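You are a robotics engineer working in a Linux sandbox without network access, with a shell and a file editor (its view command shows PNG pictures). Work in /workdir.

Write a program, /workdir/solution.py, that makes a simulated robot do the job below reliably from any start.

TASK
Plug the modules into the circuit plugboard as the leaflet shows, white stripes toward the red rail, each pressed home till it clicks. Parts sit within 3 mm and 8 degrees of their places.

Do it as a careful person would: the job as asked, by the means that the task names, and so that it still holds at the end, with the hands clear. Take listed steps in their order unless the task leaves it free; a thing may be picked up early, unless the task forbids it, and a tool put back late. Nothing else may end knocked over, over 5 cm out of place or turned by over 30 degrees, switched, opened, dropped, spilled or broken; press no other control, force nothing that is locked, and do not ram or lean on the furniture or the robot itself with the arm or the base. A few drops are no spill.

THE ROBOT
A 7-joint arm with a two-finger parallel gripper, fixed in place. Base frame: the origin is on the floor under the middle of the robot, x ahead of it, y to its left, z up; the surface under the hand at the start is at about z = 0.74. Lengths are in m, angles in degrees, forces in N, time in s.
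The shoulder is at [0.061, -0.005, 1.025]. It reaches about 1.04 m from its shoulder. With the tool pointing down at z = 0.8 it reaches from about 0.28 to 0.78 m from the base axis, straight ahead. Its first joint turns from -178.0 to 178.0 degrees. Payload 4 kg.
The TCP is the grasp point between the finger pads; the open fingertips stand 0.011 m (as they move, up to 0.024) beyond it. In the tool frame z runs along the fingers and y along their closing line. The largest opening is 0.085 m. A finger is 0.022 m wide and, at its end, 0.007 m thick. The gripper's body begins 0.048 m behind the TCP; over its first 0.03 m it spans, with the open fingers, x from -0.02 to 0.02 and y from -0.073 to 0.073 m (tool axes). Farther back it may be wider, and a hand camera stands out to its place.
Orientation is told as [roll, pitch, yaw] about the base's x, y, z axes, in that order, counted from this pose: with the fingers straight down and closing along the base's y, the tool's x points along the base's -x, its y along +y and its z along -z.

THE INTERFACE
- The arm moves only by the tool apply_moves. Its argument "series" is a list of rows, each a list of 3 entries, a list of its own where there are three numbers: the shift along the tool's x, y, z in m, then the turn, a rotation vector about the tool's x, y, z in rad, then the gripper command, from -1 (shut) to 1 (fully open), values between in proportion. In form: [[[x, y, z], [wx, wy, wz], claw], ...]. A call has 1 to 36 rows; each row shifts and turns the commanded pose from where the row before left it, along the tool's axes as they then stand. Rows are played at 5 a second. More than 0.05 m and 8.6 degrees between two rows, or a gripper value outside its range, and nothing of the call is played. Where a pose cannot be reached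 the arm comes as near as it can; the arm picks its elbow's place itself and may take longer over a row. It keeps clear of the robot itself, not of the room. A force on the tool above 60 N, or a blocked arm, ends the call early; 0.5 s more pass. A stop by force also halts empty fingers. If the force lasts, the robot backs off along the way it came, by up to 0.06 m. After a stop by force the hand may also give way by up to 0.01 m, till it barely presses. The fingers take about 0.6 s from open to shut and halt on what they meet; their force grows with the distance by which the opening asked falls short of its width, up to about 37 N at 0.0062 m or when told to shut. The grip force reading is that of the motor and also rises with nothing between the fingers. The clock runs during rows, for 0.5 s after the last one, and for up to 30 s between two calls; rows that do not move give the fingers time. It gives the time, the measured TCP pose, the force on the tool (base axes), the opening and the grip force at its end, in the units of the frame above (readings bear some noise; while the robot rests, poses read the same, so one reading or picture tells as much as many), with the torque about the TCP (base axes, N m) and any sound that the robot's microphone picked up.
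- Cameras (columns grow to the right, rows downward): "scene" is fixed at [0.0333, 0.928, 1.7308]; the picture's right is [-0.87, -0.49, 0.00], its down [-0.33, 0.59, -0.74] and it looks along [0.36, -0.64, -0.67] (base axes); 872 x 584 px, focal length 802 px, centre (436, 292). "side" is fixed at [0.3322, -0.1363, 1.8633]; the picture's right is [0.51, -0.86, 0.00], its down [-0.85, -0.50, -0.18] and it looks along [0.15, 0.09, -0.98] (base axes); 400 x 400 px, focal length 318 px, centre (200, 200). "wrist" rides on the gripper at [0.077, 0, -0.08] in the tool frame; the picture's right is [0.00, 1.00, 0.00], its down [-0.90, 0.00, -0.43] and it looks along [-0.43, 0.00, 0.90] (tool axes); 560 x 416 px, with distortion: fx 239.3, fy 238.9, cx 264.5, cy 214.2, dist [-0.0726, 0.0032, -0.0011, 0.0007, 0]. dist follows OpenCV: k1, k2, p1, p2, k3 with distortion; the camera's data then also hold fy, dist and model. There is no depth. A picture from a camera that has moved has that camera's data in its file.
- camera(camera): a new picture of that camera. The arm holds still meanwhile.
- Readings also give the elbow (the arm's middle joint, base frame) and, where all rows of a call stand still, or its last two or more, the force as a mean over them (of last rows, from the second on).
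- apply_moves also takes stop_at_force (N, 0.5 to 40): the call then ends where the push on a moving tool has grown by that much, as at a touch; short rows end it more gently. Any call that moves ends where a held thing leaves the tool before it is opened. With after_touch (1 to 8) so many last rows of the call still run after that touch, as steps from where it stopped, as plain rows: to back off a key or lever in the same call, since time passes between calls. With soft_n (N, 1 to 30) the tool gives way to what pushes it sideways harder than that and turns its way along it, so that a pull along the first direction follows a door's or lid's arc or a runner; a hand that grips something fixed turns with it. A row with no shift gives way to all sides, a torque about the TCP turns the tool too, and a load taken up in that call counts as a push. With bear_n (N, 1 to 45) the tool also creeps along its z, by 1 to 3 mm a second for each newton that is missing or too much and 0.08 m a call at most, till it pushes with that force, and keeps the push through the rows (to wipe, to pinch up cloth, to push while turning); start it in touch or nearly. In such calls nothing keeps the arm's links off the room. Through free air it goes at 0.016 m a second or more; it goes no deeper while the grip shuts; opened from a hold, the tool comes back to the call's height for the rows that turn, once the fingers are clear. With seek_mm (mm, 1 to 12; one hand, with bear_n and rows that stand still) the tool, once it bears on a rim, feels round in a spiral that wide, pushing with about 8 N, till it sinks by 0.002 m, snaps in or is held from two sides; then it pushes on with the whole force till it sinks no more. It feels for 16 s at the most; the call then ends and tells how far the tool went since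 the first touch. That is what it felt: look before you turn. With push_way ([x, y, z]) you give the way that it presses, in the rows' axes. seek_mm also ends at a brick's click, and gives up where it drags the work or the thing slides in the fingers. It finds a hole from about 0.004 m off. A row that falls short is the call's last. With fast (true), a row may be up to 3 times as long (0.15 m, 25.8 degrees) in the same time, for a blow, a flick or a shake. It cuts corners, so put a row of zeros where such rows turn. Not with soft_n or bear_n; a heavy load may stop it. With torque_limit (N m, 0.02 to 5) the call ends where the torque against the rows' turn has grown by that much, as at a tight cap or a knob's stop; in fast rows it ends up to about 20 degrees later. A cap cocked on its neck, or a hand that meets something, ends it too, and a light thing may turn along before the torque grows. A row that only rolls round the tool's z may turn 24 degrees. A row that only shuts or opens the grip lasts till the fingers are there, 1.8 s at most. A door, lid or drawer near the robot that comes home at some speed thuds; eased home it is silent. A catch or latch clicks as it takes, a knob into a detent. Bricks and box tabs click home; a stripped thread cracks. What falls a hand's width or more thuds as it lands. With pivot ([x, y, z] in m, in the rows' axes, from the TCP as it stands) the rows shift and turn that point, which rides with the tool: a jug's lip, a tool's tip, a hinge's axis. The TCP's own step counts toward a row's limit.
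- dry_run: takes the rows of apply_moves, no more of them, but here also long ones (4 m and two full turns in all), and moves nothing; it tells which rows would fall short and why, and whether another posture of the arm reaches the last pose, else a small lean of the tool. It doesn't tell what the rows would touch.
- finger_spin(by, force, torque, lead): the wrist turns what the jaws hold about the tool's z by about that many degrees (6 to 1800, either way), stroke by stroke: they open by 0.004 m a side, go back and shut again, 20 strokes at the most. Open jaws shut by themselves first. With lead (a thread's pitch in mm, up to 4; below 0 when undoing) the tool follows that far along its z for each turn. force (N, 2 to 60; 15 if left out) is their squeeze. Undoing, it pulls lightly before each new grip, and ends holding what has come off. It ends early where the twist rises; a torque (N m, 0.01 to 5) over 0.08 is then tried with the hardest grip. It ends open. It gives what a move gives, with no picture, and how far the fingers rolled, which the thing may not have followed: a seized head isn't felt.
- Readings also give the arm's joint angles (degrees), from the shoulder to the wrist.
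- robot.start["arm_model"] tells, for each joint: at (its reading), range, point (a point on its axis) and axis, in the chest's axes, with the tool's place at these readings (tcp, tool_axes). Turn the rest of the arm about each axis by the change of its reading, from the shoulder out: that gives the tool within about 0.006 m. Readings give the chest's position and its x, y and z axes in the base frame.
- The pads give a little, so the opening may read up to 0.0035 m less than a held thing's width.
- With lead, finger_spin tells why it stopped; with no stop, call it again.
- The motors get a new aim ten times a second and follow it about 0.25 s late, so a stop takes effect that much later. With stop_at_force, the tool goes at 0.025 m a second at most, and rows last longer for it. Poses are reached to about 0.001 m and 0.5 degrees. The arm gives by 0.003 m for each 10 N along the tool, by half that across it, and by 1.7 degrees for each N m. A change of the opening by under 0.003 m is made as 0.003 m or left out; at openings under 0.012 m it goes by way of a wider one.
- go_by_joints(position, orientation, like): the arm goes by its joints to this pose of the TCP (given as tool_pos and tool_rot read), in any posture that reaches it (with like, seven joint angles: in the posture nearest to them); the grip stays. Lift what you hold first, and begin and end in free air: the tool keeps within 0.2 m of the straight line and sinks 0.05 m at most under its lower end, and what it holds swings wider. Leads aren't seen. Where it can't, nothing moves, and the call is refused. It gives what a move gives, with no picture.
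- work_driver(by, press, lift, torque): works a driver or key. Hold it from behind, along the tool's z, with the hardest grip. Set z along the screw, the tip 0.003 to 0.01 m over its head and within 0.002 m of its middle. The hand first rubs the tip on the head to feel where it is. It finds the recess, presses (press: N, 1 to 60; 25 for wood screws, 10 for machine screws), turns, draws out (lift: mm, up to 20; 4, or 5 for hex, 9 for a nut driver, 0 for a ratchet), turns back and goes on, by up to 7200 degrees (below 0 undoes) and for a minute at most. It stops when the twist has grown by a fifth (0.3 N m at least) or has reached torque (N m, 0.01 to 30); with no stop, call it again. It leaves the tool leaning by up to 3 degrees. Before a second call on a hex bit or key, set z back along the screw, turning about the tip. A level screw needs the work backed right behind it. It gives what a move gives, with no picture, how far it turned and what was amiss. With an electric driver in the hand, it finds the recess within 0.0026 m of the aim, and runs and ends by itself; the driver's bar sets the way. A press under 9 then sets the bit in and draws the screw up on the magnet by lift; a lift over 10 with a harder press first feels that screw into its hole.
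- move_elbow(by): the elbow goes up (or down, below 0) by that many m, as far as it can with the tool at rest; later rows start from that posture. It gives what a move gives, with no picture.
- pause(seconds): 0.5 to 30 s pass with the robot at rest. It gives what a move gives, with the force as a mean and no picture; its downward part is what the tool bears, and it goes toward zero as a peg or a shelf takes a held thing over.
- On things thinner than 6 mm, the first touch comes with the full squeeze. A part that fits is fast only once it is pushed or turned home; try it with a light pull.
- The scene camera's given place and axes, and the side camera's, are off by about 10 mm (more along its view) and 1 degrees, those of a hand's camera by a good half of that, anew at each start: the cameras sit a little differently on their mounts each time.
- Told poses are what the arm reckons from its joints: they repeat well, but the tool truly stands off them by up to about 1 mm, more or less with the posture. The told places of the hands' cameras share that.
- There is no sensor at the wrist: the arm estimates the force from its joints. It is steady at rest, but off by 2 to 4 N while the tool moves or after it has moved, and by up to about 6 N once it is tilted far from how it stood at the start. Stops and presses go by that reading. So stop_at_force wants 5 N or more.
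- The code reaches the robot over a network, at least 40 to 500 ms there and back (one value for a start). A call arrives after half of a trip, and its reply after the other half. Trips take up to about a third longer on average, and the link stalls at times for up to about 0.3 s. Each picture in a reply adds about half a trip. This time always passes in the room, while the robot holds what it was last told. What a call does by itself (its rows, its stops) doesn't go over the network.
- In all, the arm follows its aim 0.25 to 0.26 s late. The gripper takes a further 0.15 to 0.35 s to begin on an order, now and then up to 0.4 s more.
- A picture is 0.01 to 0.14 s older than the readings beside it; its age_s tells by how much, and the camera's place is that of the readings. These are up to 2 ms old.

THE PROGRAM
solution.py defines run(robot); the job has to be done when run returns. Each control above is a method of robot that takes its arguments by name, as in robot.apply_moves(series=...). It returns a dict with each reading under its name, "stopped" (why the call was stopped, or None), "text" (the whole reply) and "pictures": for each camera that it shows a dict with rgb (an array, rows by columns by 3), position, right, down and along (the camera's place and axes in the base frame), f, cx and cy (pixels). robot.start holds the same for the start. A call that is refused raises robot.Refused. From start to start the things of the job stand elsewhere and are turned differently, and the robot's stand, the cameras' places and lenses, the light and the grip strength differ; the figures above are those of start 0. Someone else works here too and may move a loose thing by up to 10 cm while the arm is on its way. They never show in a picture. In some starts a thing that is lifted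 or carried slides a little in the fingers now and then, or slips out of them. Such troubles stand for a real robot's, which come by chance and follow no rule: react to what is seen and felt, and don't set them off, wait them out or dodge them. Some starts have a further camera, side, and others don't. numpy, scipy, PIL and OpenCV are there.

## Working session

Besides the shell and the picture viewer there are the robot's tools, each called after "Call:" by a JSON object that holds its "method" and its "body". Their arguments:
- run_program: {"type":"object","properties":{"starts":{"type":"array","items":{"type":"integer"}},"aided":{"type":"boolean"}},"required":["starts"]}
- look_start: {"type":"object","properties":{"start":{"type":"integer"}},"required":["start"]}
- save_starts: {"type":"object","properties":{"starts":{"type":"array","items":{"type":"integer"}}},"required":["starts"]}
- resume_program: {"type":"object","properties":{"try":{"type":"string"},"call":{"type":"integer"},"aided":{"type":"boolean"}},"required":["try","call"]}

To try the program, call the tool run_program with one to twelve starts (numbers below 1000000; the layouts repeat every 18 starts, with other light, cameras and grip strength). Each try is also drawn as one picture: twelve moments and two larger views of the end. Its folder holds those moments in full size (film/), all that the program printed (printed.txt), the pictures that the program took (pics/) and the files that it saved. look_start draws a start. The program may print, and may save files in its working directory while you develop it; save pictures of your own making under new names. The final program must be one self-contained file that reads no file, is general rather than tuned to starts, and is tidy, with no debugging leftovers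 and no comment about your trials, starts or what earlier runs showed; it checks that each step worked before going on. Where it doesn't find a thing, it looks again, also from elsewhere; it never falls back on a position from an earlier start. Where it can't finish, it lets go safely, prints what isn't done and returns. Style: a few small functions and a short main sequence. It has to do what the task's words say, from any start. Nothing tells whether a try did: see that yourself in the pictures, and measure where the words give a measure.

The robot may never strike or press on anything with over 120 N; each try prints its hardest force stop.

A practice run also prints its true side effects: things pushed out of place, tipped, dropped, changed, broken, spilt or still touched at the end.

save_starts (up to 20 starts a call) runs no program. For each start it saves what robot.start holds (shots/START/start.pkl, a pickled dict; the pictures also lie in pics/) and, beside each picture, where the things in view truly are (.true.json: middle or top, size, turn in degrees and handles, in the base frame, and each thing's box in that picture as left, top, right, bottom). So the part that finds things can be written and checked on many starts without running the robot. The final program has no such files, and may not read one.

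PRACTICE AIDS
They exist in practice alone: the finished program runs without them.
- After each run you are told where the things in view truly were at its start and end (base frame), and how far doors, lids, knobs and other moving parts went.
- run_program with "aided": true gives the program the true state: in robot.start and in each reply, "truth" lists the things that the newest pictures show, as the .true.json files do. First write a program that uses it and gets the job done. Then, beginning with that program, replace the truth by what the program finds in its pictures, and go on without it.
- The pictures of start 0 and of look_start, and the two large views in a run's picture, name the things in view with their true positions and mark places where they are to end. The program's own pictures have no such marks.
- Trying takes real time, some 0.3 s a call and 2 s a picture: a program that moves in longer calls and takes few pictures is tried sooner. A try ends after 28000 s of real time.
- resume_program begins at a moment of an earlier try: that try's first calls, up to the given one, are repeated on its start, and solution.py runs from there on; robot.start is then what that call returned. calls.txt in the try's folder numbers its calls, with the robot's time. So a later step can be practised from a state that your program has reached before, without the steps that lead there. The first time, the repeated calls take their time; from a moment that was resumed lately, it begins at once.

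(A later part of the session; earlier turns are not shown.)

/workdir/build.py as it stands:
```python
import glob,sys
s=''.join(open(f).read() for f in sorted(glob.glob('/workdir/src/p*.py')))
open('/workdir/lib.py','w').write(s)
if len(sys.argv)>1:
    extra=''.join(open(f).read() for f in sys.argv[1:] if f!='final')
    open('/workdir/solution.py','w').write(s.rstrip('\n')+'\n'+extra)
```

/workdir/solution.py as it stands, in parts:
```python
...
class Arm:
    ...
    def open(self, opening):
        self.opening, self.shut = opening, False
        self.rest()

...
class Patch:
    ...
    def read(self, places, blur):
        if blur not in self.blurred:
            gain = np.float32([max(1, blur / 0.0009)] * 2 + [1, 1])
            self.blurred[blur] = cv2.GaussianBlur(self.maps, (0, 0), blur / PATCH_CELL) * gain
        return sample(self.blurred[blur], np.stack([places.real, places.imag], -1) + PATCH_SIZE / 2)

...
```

```bash
cd /workdir && cat src/p6_plan.py src/p7_look.py
```

```text
# ---------------------------------------------------------------- choosing grips

SIDE_ROOM = 0.0025
REGRIP_COST, FIRM_HOLD, HOPELESS = 5.0, 3.0, 28.0


def module_boxes(kind):
    """The body, the pins and the part on top."""
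    length, height = (0.0045, 0.020) if kind.endswith("lamp") else (0.013, 0.0146)
    return Boxes.spanning(np.outer(BODY, (-1, 1)).ravel(), (-0.002, 0.002, -0.0115, 0.0115, -BODY[2] - PIN_LENGTH, 0),
                          (-0.004, 0.004, -length, length, 0, height))


@dataclass
class Grips:
    """Tool poses in a module's frame, the widths gripped, and how poor a hold each gives."""
    poses: np.ndarray
    widths: np.ndarray
    flaws: np.ndarray

    def __getitem__(self, which):
        return Grips(self.poses[which], self.widths[which], self.flaws[which])


def rated_grips(poses):
    """Judges grips by how much of each pad bears on the module, how centrally, and how squarely."""
    closing, ticks = poses[:, :3, 1], grid(*[np.linspace(-0.9, 0.9, 10)] * 2)
    by_ends = np.int32(abs(closing[:, 1]) > abs(closing[:, 0]))
    normal, across = np.eye(3)[by_ends, None], np.eye(3)[1 - by_ends, None]
    widths, flaws = np.round(2 * abs(closing) @ BODY / 0.002) * 0.002, 0
    face = (ticks[:, :1] * across + ticks[:, 1:] * UP) * BODY
    for side in (-1, 1):
        x, _, z = carry(np.linalg.inv(poses), face + side * normal * BODY).T
        padded = (ramp(abs(x), 0.012, 0.010) * ramp(z - fingertip(widths), 0.001, -0.001)).T + 1e-6
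        area = padded.mean(1) * 4 * BODY[2] * (across[:, 0] @ BODY)
        off_centre = np.linalg.norm((face * padded[..., None]).sum(1), axis=1) / padded.sum(1)
        flaws = np.maximum(flaws, (0.00018 / area) ** 2 + (off_centre / 0.009) ** 2)
    skew = np.degrees(np.arccos(np.minimum(abs(closing).max(1), 1)))
    return Grips(poses, widths, flaws + np.where(skew > 0.1, FIRM_HOLD + skew / 4, 0))


@functools.cache
def square_grips():
    """Grips across the sides or the ends, from all round, at several depths and offsets (mm)."""
    options = grid((0, 1), (-1, 1), np.radians(range(0, 360, 10)), (-7.5, -6, -4, -2, 0, 2, 4, 7), (-8, -3, 0, 3, 8))
    axis, side, angle, depth, offset = options.T[..., None]
    closing, across = side * np.eye(3)[np.int32(axis[:, 0])], np.eye(3)[1 - np.int32(axis[:, 0])]
    fingers = np.sin(angle) * across - np.cos(angle) * UP
    broad, tips = np.cross(closing, fingers), fingertip(2 * abs(closing) @ BODY)[:, None]
    grips = rated_grips(pose(np.stack([broad, closing, fingers], -1), (depth / 1000 - tips) * fingers + offset / 1000 * broad))
    return grips[grips.flaws < 14]


@functools.cache
def all_grips():
    """The square grips and many skewed ones, which reach into tight or far places."""
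    random, square = np.random.default_rng(0), square_grips()
    poses = square.poses[random.choice(np.nonzero(square.flaws < 4)[0], 40000)]
    steps = random.normal(size=(2, len(poses), 3))
    poses = pose(turn(steps[0] * 0.15)) @ poses @ pose(position=steps[1] * (0.003, 0, 0.002))
    parts = [square] + [rated_grips(part) for part in np.split(poses, 10)]
    grips = Grips(*[np.concatenate(column) for column in zip(*[(part.poses, part.widths, part.flaws) for part in parts])])
    return grips[grips.flaws < 20]


def way_out(tools):
    """The direction in which open fingers leave a module: as nearly upward as the pads allow."""
    closing = tools[..., :3, 1]
    return unit(UP - closing * closing[..., 2:])


def grip_costs(arm, frame, grips, obstacles):
    """For each grip on a module at a pose: how awkward it is to have the hand there (infinite: it can't be)."""
    tools = frame @ grips.poses
    lean = np.degrees(np.arccos(np.clip(-tools[:, 2, 2], -1, 1)))
    usable, costs = (lean < 63) & (abs(tools[:, 2, 1]) < 0.72), np.full(len(tools), np.inf)
    for rise in (0, HOVER):
        usable[usable] = arm.reaches(shifted(tools[usable], rise * way_out(tools[usable])))
    close = obstacles.near(frame[:3, 3], 0.14)
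    for width in np.unique(grips.widths[usable]):
        which, opened = np.nonzero(usable & (grips.widths == width))[0], finger_boxes(width + 2 * SIDE_ROOM)
        gaps = clearance(tools[which], opened + finger_boxes(width), close, 0.008)
        for rise in (0.4 * HOVER, HOVER):
            slanting = (gaps > -0.002) & (abs(tools[which, 2, 1]) > 0.15)
            above = shifted(tools[which[slanting]], rise * way_out(tools[which[slanting]]))
            gaps[slanting] = np.minimum(gaps[slanting], clearance(above, opened, close, 0.008))
        which, gaps = which[gaps > -0.002], gaps[gaps > -0.002]
        room = clearance(tools[which], HAND_BODY, obstacles.near(frame[:3, 3], 0.42))
        cost = (lean[which] / 45) ** 2 + 8 * np.exp(-gaps / 0.0012) + 10 * np.exp(-np.maximum(room, 0) / 0.006)
        costs[which] = np.where(room > 0.005, cost, np.inf)
    return costs


def clear_spot(board, obstacles):
    """A roomy point on the table, before the board."""
    spots = grid((0.44, 0.41, 0.38), board[1, 3] + np.arange(-0.3, 0.31, 0.05), [TABLE_Z])
    room = np.minimum(-obstacles.depths(spots + UP * 0.004)[1:].max(0), 0.12)
    return spots[np.argmax(room - 0.1 * np.linalg.norm(spots - board[:3, 3], axis=1))]


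def resting_places(spot):
    """Poses in which to let go of a module at a spot on the table, and those in which it then rests.

    It is laid on a side, stood on an end, or tipped from upside down far enough to fall on its side.
    """
    rests = [(0, 90, 0), (0, -90, 0), (90, 0, 0), (-90, 0, 0)]
    tips = turn(np.radians([rests + [(0, 122, 0), (0, -122, 0)], rests + rests[:2]]))
    rotations = (turn(np.outer(np.radians(range(0, 360, 30)), UP))[:, None] @ tips[:, None]).reshape(2, -1, 3, 3)
    return pose(rotations, spot + (abs(rotations[..., 2, :]) @ BODY)[..., None] * UP)


def upright(frame):
    return frame[2, 2] > 0.99


@dataclass
class Plan:
    """The cheapest way on from a grip: to the slot, or to a stop (table or tray holes) that offers a better grip."""

    arm: Arm
    slots: np.ndarray
    stops: np.ndarray
    rests: np.ndarray
    obstacles: Boxes
    mishaps: list

    def costs(self, frame, grips):
        """For each grip, the cost of having the hand at a module's pose; it is higher where the hand has failed."""
        costs = grip_costs(self.arm, frame, grips, self.obstacles)
        for mishap in self.mishaps:
            distance, angle = apart(frame @ grips.poses, mishap)
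            costs += 6 * np.exp(-(distance / 0.01) ** 2 - (angle / 20) ** 2)
        return costs

    def placing(self, frames, grips):
        """For each pose and grip, the cost of leaving the module there. Pins need a firm hold."""
        firmness = np.where(grips.flaws < FIRM_HOLD, grips.flaws, np.inf)
        return np.array([self.costs(frame, grips) + (firmness if upright(frame) else 0) for frame in frames])

    def stop_values(self):
        """For each stop, the cost of all that follows it."""
        grips = square_grips()
        taking = np.array([self.costs(frame, grips) for frame in self.rests]) + grips.flaws
        stopping, onward = self.placing(self.stops, grips), self.placing(self.slots, grips).min(0)
        for _ in range(3):
            values = REGRIP_COST + (taking + onward).min(1)
            onward = np.minimum(onward, (stopping + values[:, None]).min(0))
        return values

    def choose(self, grips, taking):
        """The best grip, given the cost of taking each; and the pose to bring the module to."""
        best = np.argsort(taking + grips.flaws)[:min(np.isfinite(taking).sum(), 2500)]
        grips, taking = grips[best], (taking + grips.flaws)[best]
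        costs = taking + self.placing(self.slots, grips)
        if costs.min(initial=np.inf) > taking.min(initial=np.inf) + REGRIP_COST + 2:
            costs = np.vstack([costs, taking + self.placing(self.stops, grips) + self.stop_values[:, None]])
        if not np.isfinite(costs).any():
            raise Setback("no grip leads to the slot")
        goal, grip = np.unravel_index(costs.argmin(), costs.shape)
        return grips[grip], np.concatenate([self.slots, self.stops])[goal]


# ---------------------------------------------------------------- what the robot knows of the table

PRESENT = 36
UNSEEN_BOXES = TABLE_BOXES + Boxes.spanning((0.15, 1.3, -1, 1, TABLE_Z, 0.82), (0.8, 1.3, -1, 1, TABLE_Z, 1.02))


@dataclass(eq=False)
class Module:
    kind: str
    frame: np.ndarray
    hold: Grips = None
    has_clicked: bool = False

    @property
    def place(self):
        return self.frame[:3, 3]

    def load(self):
        """Its boxes in the frame of the tool that holds it."""
        return module_boxes(self.kind).at(np.linalg.inv(self.hold.poses))


class Bench:
    """The arm, the camera's mount, and where the board, the fixtures and the modules are believed to be."""

    def __init__(self, robot):
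        self.arm, self.mount, self.surveys = Arm(robot), np.eye(4), 0
        self.board = self.white = self.held = None
        self.fixtures, self.holes, self.loose = UNSEEN_BOXES, np.zeros((0, 4, 4)), []
        self.todo, self.mishaps, self.vacant = list(CIRCUIT), [], []

    def slot(self, step):
        return self.board @ slot_in_board(step)

    def next_slots(self):
        """The poses in which the module of the next step is rightly plugged in."""
        return self.slot(self.todo[0]) @ same_turns(self.todo[0].kind)

    def plugged(self):
        return [Module(step.kind, self.slot(step), has_clicked=True) for step in CIRCUIT if step not in self.todo]

    def solids(self):
        return self.fixtures if self.board is None else self.fixtures + BOARD_BOXES.at(self.board)

    def obstacles(self, besides=None):
        modules = [module for module in self.plugged() + self.loose if module is not besides]
        return sum([module_boxes(module.kind).at(module.frame) for module in modules], self.solids())

    def look(self):
        picture = self.arm.call("camera", camera="wrist")["pictures"]["wrist"]
        return View(picture, self.arm.tool, self.arm.state["finger_gap"], self.mount)

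    def look_from(self, tools):
        """A list with the view from the first of the tool poses that can be reached; empty if none can."""
        for tool in tools:
            if self.arm.travel(tool, self.obstacles()):
                return [self.look()]
        return []

    def track_board(self, views):
        self.board = adjust_board(views, self.board, sockets_of(self.todo))[0]

    def patches(self, views, kind, place, besides=None):
        obstacles = self.obstacles(besides).near(place, 0.15)
        return [Patch(view, place, kind, self.white, obstacles) for view in views]

    def plan(self, module):
        """The ways to bring a module to the next slot."""
        obstacles = self.obstacles(module)
        free = self.holes[clearance(shifted(self.holes, UP * 0.004), Boxes(pose()[None], BODY[None]), obstacles) > 0.002]
        stops, rests = [np.array([*frames, *free]) for frames in resting_places(clear_spot(self.board, obstacles))]
        return Plan(self.arm, self.next_slots(), stops, rests, obstacles, self.mishaps)


def overlook(bench, x, y, pitch):
    """A view from high above the table, from as near to x, y as the arm can go."""
    tools = [pitched_pose((x - back, y, 0.96 - 0.0012 * pitch), 180, pitch) for back in np.arange(0, 0.25, 0.04)]
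    return bench.look_from([tool for tool in tools if bench.arm.reaches(tool)])


def find_board(bench):
    """Finds the empty board by its sockets and calibrates the camera on them."""
    views = []
    for y, (x, pitch) in itertools.product((0.06, -0.1, 0.22), ((0.66, 25), (0.52, 0))):
        views += overlook(bench, x, y, pitch)
        board = guess_board(views)
        if board is not None and len(views) > 1:
            break
    else:
        raise Setback("the board isn't found")
    x, y = min(board[0, 3], 0.62), board[1, 3]
    for place, yaw, pitch in (((x, y - 0.06, 0.91), 90, 30), ((x - 0.05, y + 0.08, 0.92), 100, -12), ((x, y + 0.06, 0.91), 270, 30)):
        views += bench.look_from([pitched_pose(place, yaw, pitch)])
    board, mount, matches = adjust_board(views, board, SOCKETS, np.eye(4), (0.03, 0.03, 0.005, 0.002))
    if matches < 50:
        raise Setback("the camera isn't calibrated")
    board = board_by_rails(views, board_white(views, board), board[2, 3])
    bench.board, bench.mount, bench.white = board, mount, board_white(views, board)
    return views


def best_views(views, place):
    """The three views that show a place most steeply, closely and wholly."""
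    around = place + grid((-0.015, 0.015), (-0.015, 0.015), [0])
    merits = [unit(view.eye - place)[2] ** 2 / np.linalg.norm(view.eye - place)
              * sample(view.unhidden(), view.pixels(around)).mean() ** 2 for view in views]
    return [views[k] for k in np.argsort(merits)[::-1][:3] if merits[k] > 0]


def among(place, others, radius):
    """How many of the other places lie within a radius of a place."""
    return sum(np.linalg.norm(place - other) < radius for other in others)


def sightings(bench, views, kind, places, count):
    """Fits a kind of module at the places in turn, till so many are certain; yields each with its sureness."""
    certain = []
    for tried, place in enumerate(places):
        if len(certain) >= count and tried >= count + 3:
            break
        patches = [] if among(place, certain, 0.022) else bench.patches(best_views(views, place), kind, place)
        if patches:
            module = Module(kind, fit_module(patches, kind, place, bench.solids())[0][0])
            sureness = evidence(patches, kind, module.frame) - 15 * among(module.place, bench.vacant, 0.015)
            if sureness > 1.4 * PRESENT and not among(module.place, certain, 0.016):
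                certain.append(module.place)
            yield sureness, module


def find_modules(bench, views, edges):
    """Takes stock of the modules that aren't plugged in yet; searches longest for the kind that is needed next."""
    known, bench.loose, found, solids = bench.loose, [], [], bench.solids()
    wanted, taken = [step.kind for step in bench.todo], [module.place for module in bench.plugged()]
    for kind, spots in spot_modules(views, bench.white, bench.board).items():
        spots = [spot + UP * (0.018 if solids.contain(spot) else 0) for spot in spots]
        places = [place for place in [module.place for module in known if module.kind == kind] + spots
                  if edges[0] + 0.012 < place[1] < edges[1] - 0.012
                  and not among(place, taken, 0.022) and not solids.contain(place)]
        if kind in wanted:
            found += sightings(bench, views, kind, places[:100 if kind == wanted[0] else 15], wanted.count(kind))
    for sureness, module in sorted(found, key=lambda pair: -pair[0]):
        if sureness > 0.75 * PRESENT and module.kind in wanted and not among(module.place, taken, 0.016):
            wanted.remove(module.kind)
            taken.append(module.place)
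            bench.loose.append(module)


def survey(bench):
    """Looks over the whole table, each time from slightly other places, and takes stock."""
    bench.arm.opening = FULL_OPENING
    calibration = find_board(bench) if bench.board is None else []
    dx, dy = 0.04 * np.sin(2.4 * bench.surveys), 0.05 * np.sin(1.5 * bench.surveys)
    bench.surveys += 1
    lanes = bench.board[1, 3] + np.clip(np.linspace(-0.38, 0.38, 5) + dy, -0.41, 0.41)
    views = [view for x, pitch, ys in ((0.52, 0, lanes), (0.66, 25, lanes[::-1])) for y in ys
             for view in overlook(bench, x + dx, y, pitch)]
    if len(views) < 4:
        raise Setback("the table can't be overlooked")
    bench.board = board_by_rails(views, bench.white, bench.board[2, 3])
    if calibration:
        bench.board, bench.mount, _ = adjust_board(views + calibration, bench.board, SOCKETS, bench.mount)
    bench.track_board(views)
    edges = find_table_edges(views, bench.white, bench.board)
    trays, bench.fixtures = find_fixtures(views, bench.white, bench.board, edges)
    bench.holes = find_holes(views, trays)
    find_modules(bench, views, edges)


def measure(bench, module):
    """Looks at a module from close by till its pose is beyond doubt. One that has clicked needs less proof."""
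    views, sure, enough = [], False, PRESENT / 2 if module.has_clicked else PRESENT
    bench.arm.opening = FULL_OPENING
    for _ in range(4):
        views += bench.look_from(next_viewpoints(bench.arm, module.place, bench.obstacles(module), views))
        if len(views) < 2:
            continue
        patches = bench.patches(views, module.kind, module.place, module)
        frames, scores = fit_module(patches, module.kind, module.place, bench.solids())
        likely = evidence(patches, module.kind, frames[0]) > enough
        sure = likely and evidence(patches[-1:], module.kind, frames[0]) > enough / 2
        if not likely and len(views) > 2:
            break
        if sure:
            module.frame = levelled(frames)[0] if upright(frames[0]) else frames[0]
            rivals = apart(frames[:, None], frames[0] @ same_turns(module.kind))[1].min(1) > 25
            if scores[0] - scores[rivals].max(initial=0) > 30:
                break
    if not sure:
        bench.vacant.append(module.place)
        raise Setback(f"the {module.kind} isn't where it was")
    bench.track_board(views)


def measure_in_hand(bench, module):
    """Corrects the hold on a module by a picture: it can have slid along the pads and turned between them."""
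    view = bench.look()
    expected = view.tool @ np.linalg.inv(module.hold.poses)
    hand = finger_boxes(module.hold.widths + 0.001).at(view.tool)
    patch = Patch(view, expected[:3, 3], module.kind, bench.white, hand, in_hand=True)
    closing = abs(module.hold.poses[:3, 1]).round()

    def scorer(blur):
        def score(frames):
            distance, angle = apart(frames, expected)
            return patch.score(frames, sketch(module.kind), blur) - 6 * np.log1p((distance / 0.002) ** 2 + (angle / 5) ** 2)
        return score

    frames = np.repeat(expected[None], 6, 0)
    frames, _ = climb(scorer(0.001), frames, 0.005 * (1 - closing), 0.2 * closing, 8)
    frames, scores = climb(scorer(0.0005), np.concatenate([expected[None], frames]), 0.0012 * (1 - closing), 0.05 * closing, 10)
    module.frame = frames[scores.argmax()]
    module.hold = rated_grips((np.linalg.inv(module.frame) @ view.tool)[None])[0]
    bench.track_board([view])
```

```bash
cd /workdir && cat src/p8_act.py; cat t35.py; cat summ.py; nproc; free -g
```

```text
# ---------------------------------------------------------------- handling a module

def roomiest_opening(tool, width, obstacles):
    """The opening that shares the room best between the module and what stands beside it."""
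    rooms = np.array([SIDE_ROOM, 0.004, 0.0055, 0.007])
    gaps = np.array([clearance(tool[None], finger_boxes(width + 2 * room), obstacles)[0] for room in rooms])
    fits = gaps >= np.minimum(rooms - 0.001, gaps[0] - 0.0002)
    return width + 2 * rooms[fits].max()


def mishap(bench, tool, what):
    """A setback at a tool pose, which plans will shun from now on."""
    bench.mishaps.append(tool)
    return Setback(what)


def take(bench, module, grip):
    """Grips a module, if a last look shows it still in its place, and lifts it."""
    arm, tool = bench.arm, module.frame @ grip.poses
    arm.opening = roomiest_opening(tool, grip.widths, bench.obstacles(module))
    if not arm.travel(shifted(tool, HOVER * way_out(tool)), bench.obstacles()):
        raise mishap(bench, tool, f"there is no clear way to the {module.kind}")
    patches = bench.patches([bench.look()], module.kind, module.place, module)
    if patches[0].seen[76:116, 76:116].mean() > 0.7 and evidence(patches, module.kind, module.frame) < PRESENT / 6:
        raise mishap(bench, tool, f"the {module.kind} isn't under the fingers")
    arm.slide(tool, step=0.005, stop_at_force=8)
    if apart(arm.tool, tool)[0] > 0.0035:
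        raise mishap(bench, tool, "the fingers met something")
    bench.held, module.hold = module, grip
    if not -0.008 < arm.grip() - grip.widths < 0.003:
        let_go(bench, module)
        raise mishap(bench, tool, f"the fingers missed the {module.kind}")
    if not arm.rise() or arm.state["ft_force"][2] < -9:
        arm.slide(tool, step=0.004, stop_at_force=20)
        let_go(bench, module)
        raise mishap(bench, tool, f"the {module.kind} doesn't come free")


def let_go(bench, module):
    """Opens the fingers and draws them off the module."""
    arm = bench.arm
    module.frame = arm.tool @ np.linalg.inv(module.hold.poses)
    arm.open(roomiest_opening(arm.tool, module.hold.widths, bench.obstacles(module)))
    bench.held = module.hold = None
    if not arm.rise(way_out(arm.aim)):
        raise Setback("the fingers don't get clear")


def lower(arm, tool, quick, beyond):
    """Goes down towards a tool pose, by feel from a height over it on; returns how far above it the tool ends."""
    arm.slide(shifted(tool, UP * quick), step=0.005, stop_at_force=12)
    arm.slide(shifted(tool, -UP * beyond), step=0.002, stop_at_force=6)
    return arm.tool[2, 3] - tool[2, 3]


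def push(arm, rows, way=np.zeros(3), **options):
    """Presses straight down for so many rows, with the tool at rest or going a level way."""
    poses = shifted(arm.aim, np.linspace(0 * way, way, rows))
    arm.play(poses, push_way=(arm.aim[:3, :3].T @ -UP).tolist(), **options)
    arm.aim[:3, 3] = arm.tool[:3, 3]


def insert(bench, module, goal, force):
    """Feels the pins of the held module into a pair of holes and pushes; tells whether they went in."""
    arm = bench.arm
    arm.clicked = False
    height = lower(arm, goal @ module.hold.poses, PIN_LENGTH + 0.005, 0)
    if height > PIN_LENGTH + 0.01:
        raise Setback(f"something is in the way of the {module.kind}")
    if not arm.clicked and (force > 20 or height > 0.003):
        push(arm, 3, bear_n=force, seek_mm=4)
        if arm.state["ft_force"][2] > 15:
            push(arm, 20, bear_n=8, soft_n=3)
    if arm.clicked:
        return True
    measure_in_hand(bench, module)
    return abs(module.frame[2, 3] - goal[2, 3]) < PIN_LENGTH / 2


def put(bench, module, goal):
    """Brings the held module to its goal and lets go; to another if the way is barred or the module has slid too far."""
    arm, obstacles = bench.arm, bench.obstacles(module)
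    for _ in range(5):
        if goal is None:
            goal = bench.plan(module).choose(module.hold[None], np.zeros(1))[1]
        tool = goal @ module.hold.poses
        if not arm.travel(shifted(tool, UP * HOVER), obstacles, module.load()):
            bench.mishaps.append(tool)
            goal = None
            continue
        if not upright(goal):
            lower(arm, tool, 0.008, 0.002)
            return let_go(bench, module)
        measure_in_hand(bench, module)
        if grip_costs(arm, shifted(goal, UP * 0.004), module.hold[None], obstacles)[0] > 12:
            goal = None
            continue
        in_board = goal[2, 3] > BOARD_TOP + BODY[2] / 2
        if in_board:
            goal = min(bench.next_slots(), key=lambda slot: apart(slot, goal)[1])
        if insert(bench, module, goal, 42 if in_board else 10):
            return let_go(bench, module)
        arm.rise()
    raise mishap(bench, tool, f"the {module.kind} doesn't find its holes")


def touch_top(bench, module, opening, yaws, pitches):
    """Sets the fingertips on the middle of a module's top, at the first pitch and yaw that will do."""
    arm, obstacles = bench.arm, bench.obstacles(module)
    arm.opening = opening
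    pitch, yaw = grid(pitches, yaws).T
    tools = pitched_pose(module.place + UP * (abs(module.frame[2, :3]) @ BODY), yaw, pitch)
    tools = tools @ pose(position=np.outer(np.sign(pitch), (0.011, 0, 0)) - UP * fingertip(opening))
    tools = tools[arm.reaches(tools) & (clearance(tools, hand_boxes(opening), obstacles) > 0.002)]
    if not any(arm.travel(shifted(tool, UP * 0.02), bench.obstacles()) for tool in tools[:10]):
        raise Setback(f"the {module.kind} is out of reach")
    arm.slide(shifted(arm.aim, -UP * 0.024), step=0.004, stop_at_force=6)


def press_home(bench, module):
    """Presses on a module's top with the fingertips, either side of the part there, till it clicks."""
    arm, yaw = bench.arm, np.degrees(np.arctan2(bench.board[1, 0], bench.board[0, 0]))
    touch_top(bench, module, 0.013, (yaw + 90, yaw - 90), (0, 10, -10, 20, -20))
    if not arm.clicked:
        push(arm, 20, bear_n=45, soft_n=3)
    if not arm.clicked:
        arm.slide(shifted(arm.aim, -UP * 0.005), step=0.001)
    push(arm, 20, bear_n=2, soft_n=3)
    arm.rise()


def drag_out(bench, module, plan):
    """Draws a module that lies too tight or too far for a grip to a better place, with the fingertips on its top."""
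    def drawback(way):
        path = shifted(module.frame, np.outer((0.2, 0.5, 1), way) + UP * 0.002)
        blocked = clearance(path, module_boxes(module.kind), plan.obstacles).min() < 0
        return 100 * blocked + min(50, (plan.costs(shifted(module.frame, way), grips) + grips.flaws).min()) + way @ module.place

    grips = square_grips()
    way = min(turn(np.outer(np.radians(range(0, 360, 30)), UP)) @ (0.05, 0, 0), key=drawback)
    touch_top(bench, module, 0.0, range(0, 360, 30), sorted(range(-60, 61, 15), key=abs))
    push(bench.arm, 15, way, bear_n=6)
    bench.arm.rise()
    module.frame = shifted(module.frame, 0.8 * way)


def free_hand(bench):
    """Lifts the fingers clear, and lays down on the table what they still hold."""
    arm, module = bench.arm, bench.held
    arm.rise(way_out(arm.aim) if module is None else UP)
    if module is not None and arm.state["finger_gap"] > 0.012:
        obstacles = bench.obstacles(module)
        tools = pitched_pose(clear_spot(bench.board, obstacles) + UP * 0.1, np.array([180, 135, 225, 90, 270]), 0)
        any(arm.travel(tool, obstacles, module.load()) for tool in tools)
        arm.slide(shifted(arm.aim, UP * (TABLE_Z - arm.aim[2, 3])), step=0.005, stop_at_force=6)
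    if module is not None:
        let_go(bench, module)


# ---------------------------------------------------------------- the job

def move_on(bench, module):
    """Takes a module by the best grip and brings it to the next slot, or to a stop on the way there."""
    plan, grips = bench.plan(module), all_grips()
    costs = plan.costs(module.frame, grips)
    if (costs + grips.flaws).min() > HOPELESS:
        return drag_out(bench, module, plan)
    grip, goal = plan.choose(grips, costs)
    take(bench, module, grip)
    put(bench, module, goal)


def plug_in(bench, module):
    """Works a module into the next slot, in as many grips as it takes, till it is seen to sit home."""
    presses = 0
    for _ in range(9):
        measure(bench, module)
        slots = bench.next_slots()
        offset, askew = module.place - slots[0, :3, 3], apart(slots, module.frame)[1].min()
        aside, proud, bench.arm.clicked = np.linalg.norm(offset[:2]), offset[2], False
        if aside > 0.015 or proud > PIN_LENGTH - 0.002 or askew > 12 or presses == 3:
            move_on(bench, module)
            presses, module.has_clicked = 0, bench.arm.clicked
        elif (module.has_clicked and proud < 0.0012 and askew < 4) or (presses and proud < 0.002):
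            if aside > 0.0015:
                bench.board = shifted(bench.board, offset * (1, 1, 0))
            return
        else:
            press_home(bench, module)
            presses, module.has_clicked = presses + 1, module.has_clicked or bench.arm.clicked
    raise Setback(f"the {module.kind} doesn't get home")


def next_module(bench, attempt):
    """A module for the next step: one on the board, else the most upright; on later attempts, another."""
    kind, board = bench.todo[0].kind, BOARD_BOXES.at(bench.board)
    modules = sorted([module for module in bench.loose if module.kind == kind], key=lambda module: -module.frame[2, 2])
    if not modules:
        raise Setback(f"no {kind} is to be seen")
    aboard = [module for module in modules if board.grown(0.004).contain(module.place - UP * 0.03)]
    return aboard[0] if aboard else modules[attempt // 2 % len(modules)]


def do_next_step(bench):
    """Does the first step that is left, looking round anew after each setback; tells whether it is done."""
    bench.mishaps = []
    for attempt in range(8):
        try:
            if attempt:
                free_hand(bench)
            if attempt or not bench.loose:
                survey(bench)
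            module = next_module(bench, attempt)
            plug_in(bench, module)
        except Setback as setback:
            print(f"Step {CIRCUIT.index(bench.todo[0]) + 1}: {setback}.")
        else:
            bench.loose.remove(module)
            del bench.todo[0]
            return True
    return False


def check_step(bench, step):
    """Looks whether a step's module still sits home, and sees to it if not; tells whether it does."""
    bench.todo, bench.loose = [step], [Module(step.kind, bench.slot(step), has_clicked=True)]
    return do_next_step(bench)


def withdraw(bench):
    """Frees the hand and parks it high above the table."""
    try:
        free_hand(bench)
        bench.arm.opening = FULL_OPENING
        bench.arm.travel(pitched_pose((0.45, bench.arm.aim[1, 3] / 2, 1.0), 180, 0), bench.obstacles())
    except Setback as setback:
        print(f"The hand isn't parked: {setback}.")


def run(robot):
    bench = Bench(robot)
    done = all(do_next_step(bench) for _ in CIRCUIT) and all(check_step(bench, step) for step in CIRCUIT[::-1])
    withdraw(bench)
    if done:
        print("All modules are plugged in and sit home.")
    for step in bench.todo:
        print(f"Not done: the {step.kind} in column {step.column + 1}, row {step.row + 1}.")
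from dev import *
import lib,sys
from multiprocessing import Pool
cv2.setNumThreads(1)
def job(i):
    D=data(i);ob=fixtures(i,D);b=Bench.__new__(Bench)
    b.board,b.white,b.loose,b.plugged,b.vacant=D['board'],D['white'],[],0,[];b.fixtures=Boxes(ob.frames[:-1],ob.halves[:-1])
    log=[];sg=lib.sightings
    def spy(*a):
        for s,m in sg(*a): log.append((s,m));yield s,m
    lib.sightings=spy;t0=time.process_time();find_modules(b,D['survey'],D['edges']);lib.sightings=sg
    err=lambda m:min(np.linalg.norm(as_truth(m.frame,m.kind)[0]-t['centre']) for t in D['mods'].values() if kind_of(t)==m.kind)*1000
    S={id(m):s for s,m in log}
    fa=max([(round(s),m.kind) for s,m in log if err(m)>25],default=0)
    return f"{i} {time.process_time()-t0:.0f}s fits {len(log)} n {len(b.loose)} weakest {min((round(S[id(m)]),m.kind) for m in b.loose)} best false {fa} off {[(m.kind,round(err(m)),round(S[id(m)])) for m in b.loose if err(m)>4]}"
with Pool(2) as p:
    for s in p.imap(job,[int(a) for a in sys.argv[1:]] or range(18),1): print(s,flush=True)
import sys,re,glob
# compact digest of a run's log: one line per step
for d in sys.argv[1:]:
    print('##',d); line=''
    for l in open(d+'/log.txt'):
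        l=l.rstrip()
        if l.startswith('plug_in'):
            if line: print(line)
            m=re.search(r'call (\d+) =+ step (\d+) (.*) t=(\d+)',l); line=f'{m[2]}.{m[3].split()[0]} c{m[1]} t{m[4]}:'
        elif l.startswith('measure calls'):
            m=re.search(r'tilt (\d+)(?: ERR \[(.*?)\] (\S+) (\S+))? ev \[(.*?)\] off slot \[(.*?)\]',l); ev=[int(x) for x in m[5].split(',')]
            off=[float(x) for x in m[6].split()]; err=max(abs(float(x)) for x in m[2].split()) if m[2] else 0
            line+=f' m{min(ev[-2:])}'+(f'(n{len(ev)//2+1})' if len(ev)>2 else '')+(f'(E{err:.1f})' if err>1.5 else '')+(f'(z{off[2]:.1f})' if abs(off[0])<5 and abs(off[1])<5 and off[2]>1 else '')
        elif l.startswith('take call '):
            m=re.search(r'w0.0(\d+) flaw (\S+) (L\d+)',l); line+=f' T{m[1]}'+(f'f{m[2]}' if float(m[2])>2.5 else '')+(m[3] if int(m[3][1:])>15 else '')
        elif l.startswith('take calls'):
            m=re.search(r'ev \[(.*?)\]',l)
            if m[1] and int(m[1].split(',')[-1])<40: line+=f'(ev{m[1]})'
        elif l.startswith('put call'):
            m=re.search(r'goal \[(.*?)\] tilt (\d+) (L\d+)',l); z=float(m[1].split()[2])
            line+=' >'+('slot' if z>0.776 else 'tray' if m[2]=='0' else 'table'+m[2])+(m[3] if int(m[3][1:])>15 else '')
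        elif l.startswith('measure_in_hand'):
            m=re.search(r'slid \[(.*?)\] (\S+)',l); s=[float(x) for x in m[1].split()]
            line+=' h'+(f'({s[0]:.0f},{s[2]:.0f},{float(m[2]):.0f}°)' if max(map(abs,s))>2.5 or float(m[2])>4 else '')
        elif 'seek_mm' in l: line+=' snap' if 'snap' in l else ' NOSNAP'
        elif l.startswith('drag_out'): line+=' DRAG'
        elif l.startswith('press_home'): line+=' PRESS'
        elif 'bear_n' in l and 'snap' in l: line+='+snap'
        elif 'SETBACK' in l or l.startswith(('survey','end','Trace','  File','ABORT')) or 'Error' in l or '!!' in l:
            if line: print(line)
            line=''; print('  '+re.sub(r' mount \[.*?\]','',l)[:170])
    if line: print(line)
2
               total        used        free      shared  buff/cache   available
Mem:               3           0           3           0           0           3
Swap:              0           0           0
```

```bash
cd /workdir && python3 build.py && sed -i "s/b.board,b.white,b.loose,b.plugged,b.vacant=D\['board'\],D\['white'\],\[\],0,\[\]/b.board,b.white,b.loose,b.todo,b.vacant=D['board'],D['white'],[],list(CIRCUIT),[]/" t35.py && timeout 560 python3 t35.py 0 2 10 14 5 7
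```

```text
0 46s fits 50 n 14 weakest (36, 'orange lamp') best false (53, 'diode') off [('link', 6, 72)]
2 97s fits 75 n 14 weakest (45, 'link') best false (67, 'green lamp') off []
10 39s fits 36 n 14 weakest (71, 'blue resistor') best false (31, 'orange lamp') off []
14 42s fits 38 n 14 weakest (55, 'beige resistor') best false (50, 'diode') off []
5 42s fits 38 n 14 weakest (54, 'beige resistor') best false (43, 'diode') off []
7 38s fits 35 n 14 weakest (53, 'beige resistor') best false (36, 'diode') off []
```

```bash
cd /workdir && python3 build.py devlog.py && python3 -c "import ast;ast.parse(open('solution.py').read())"
```

```text
(no output)
```

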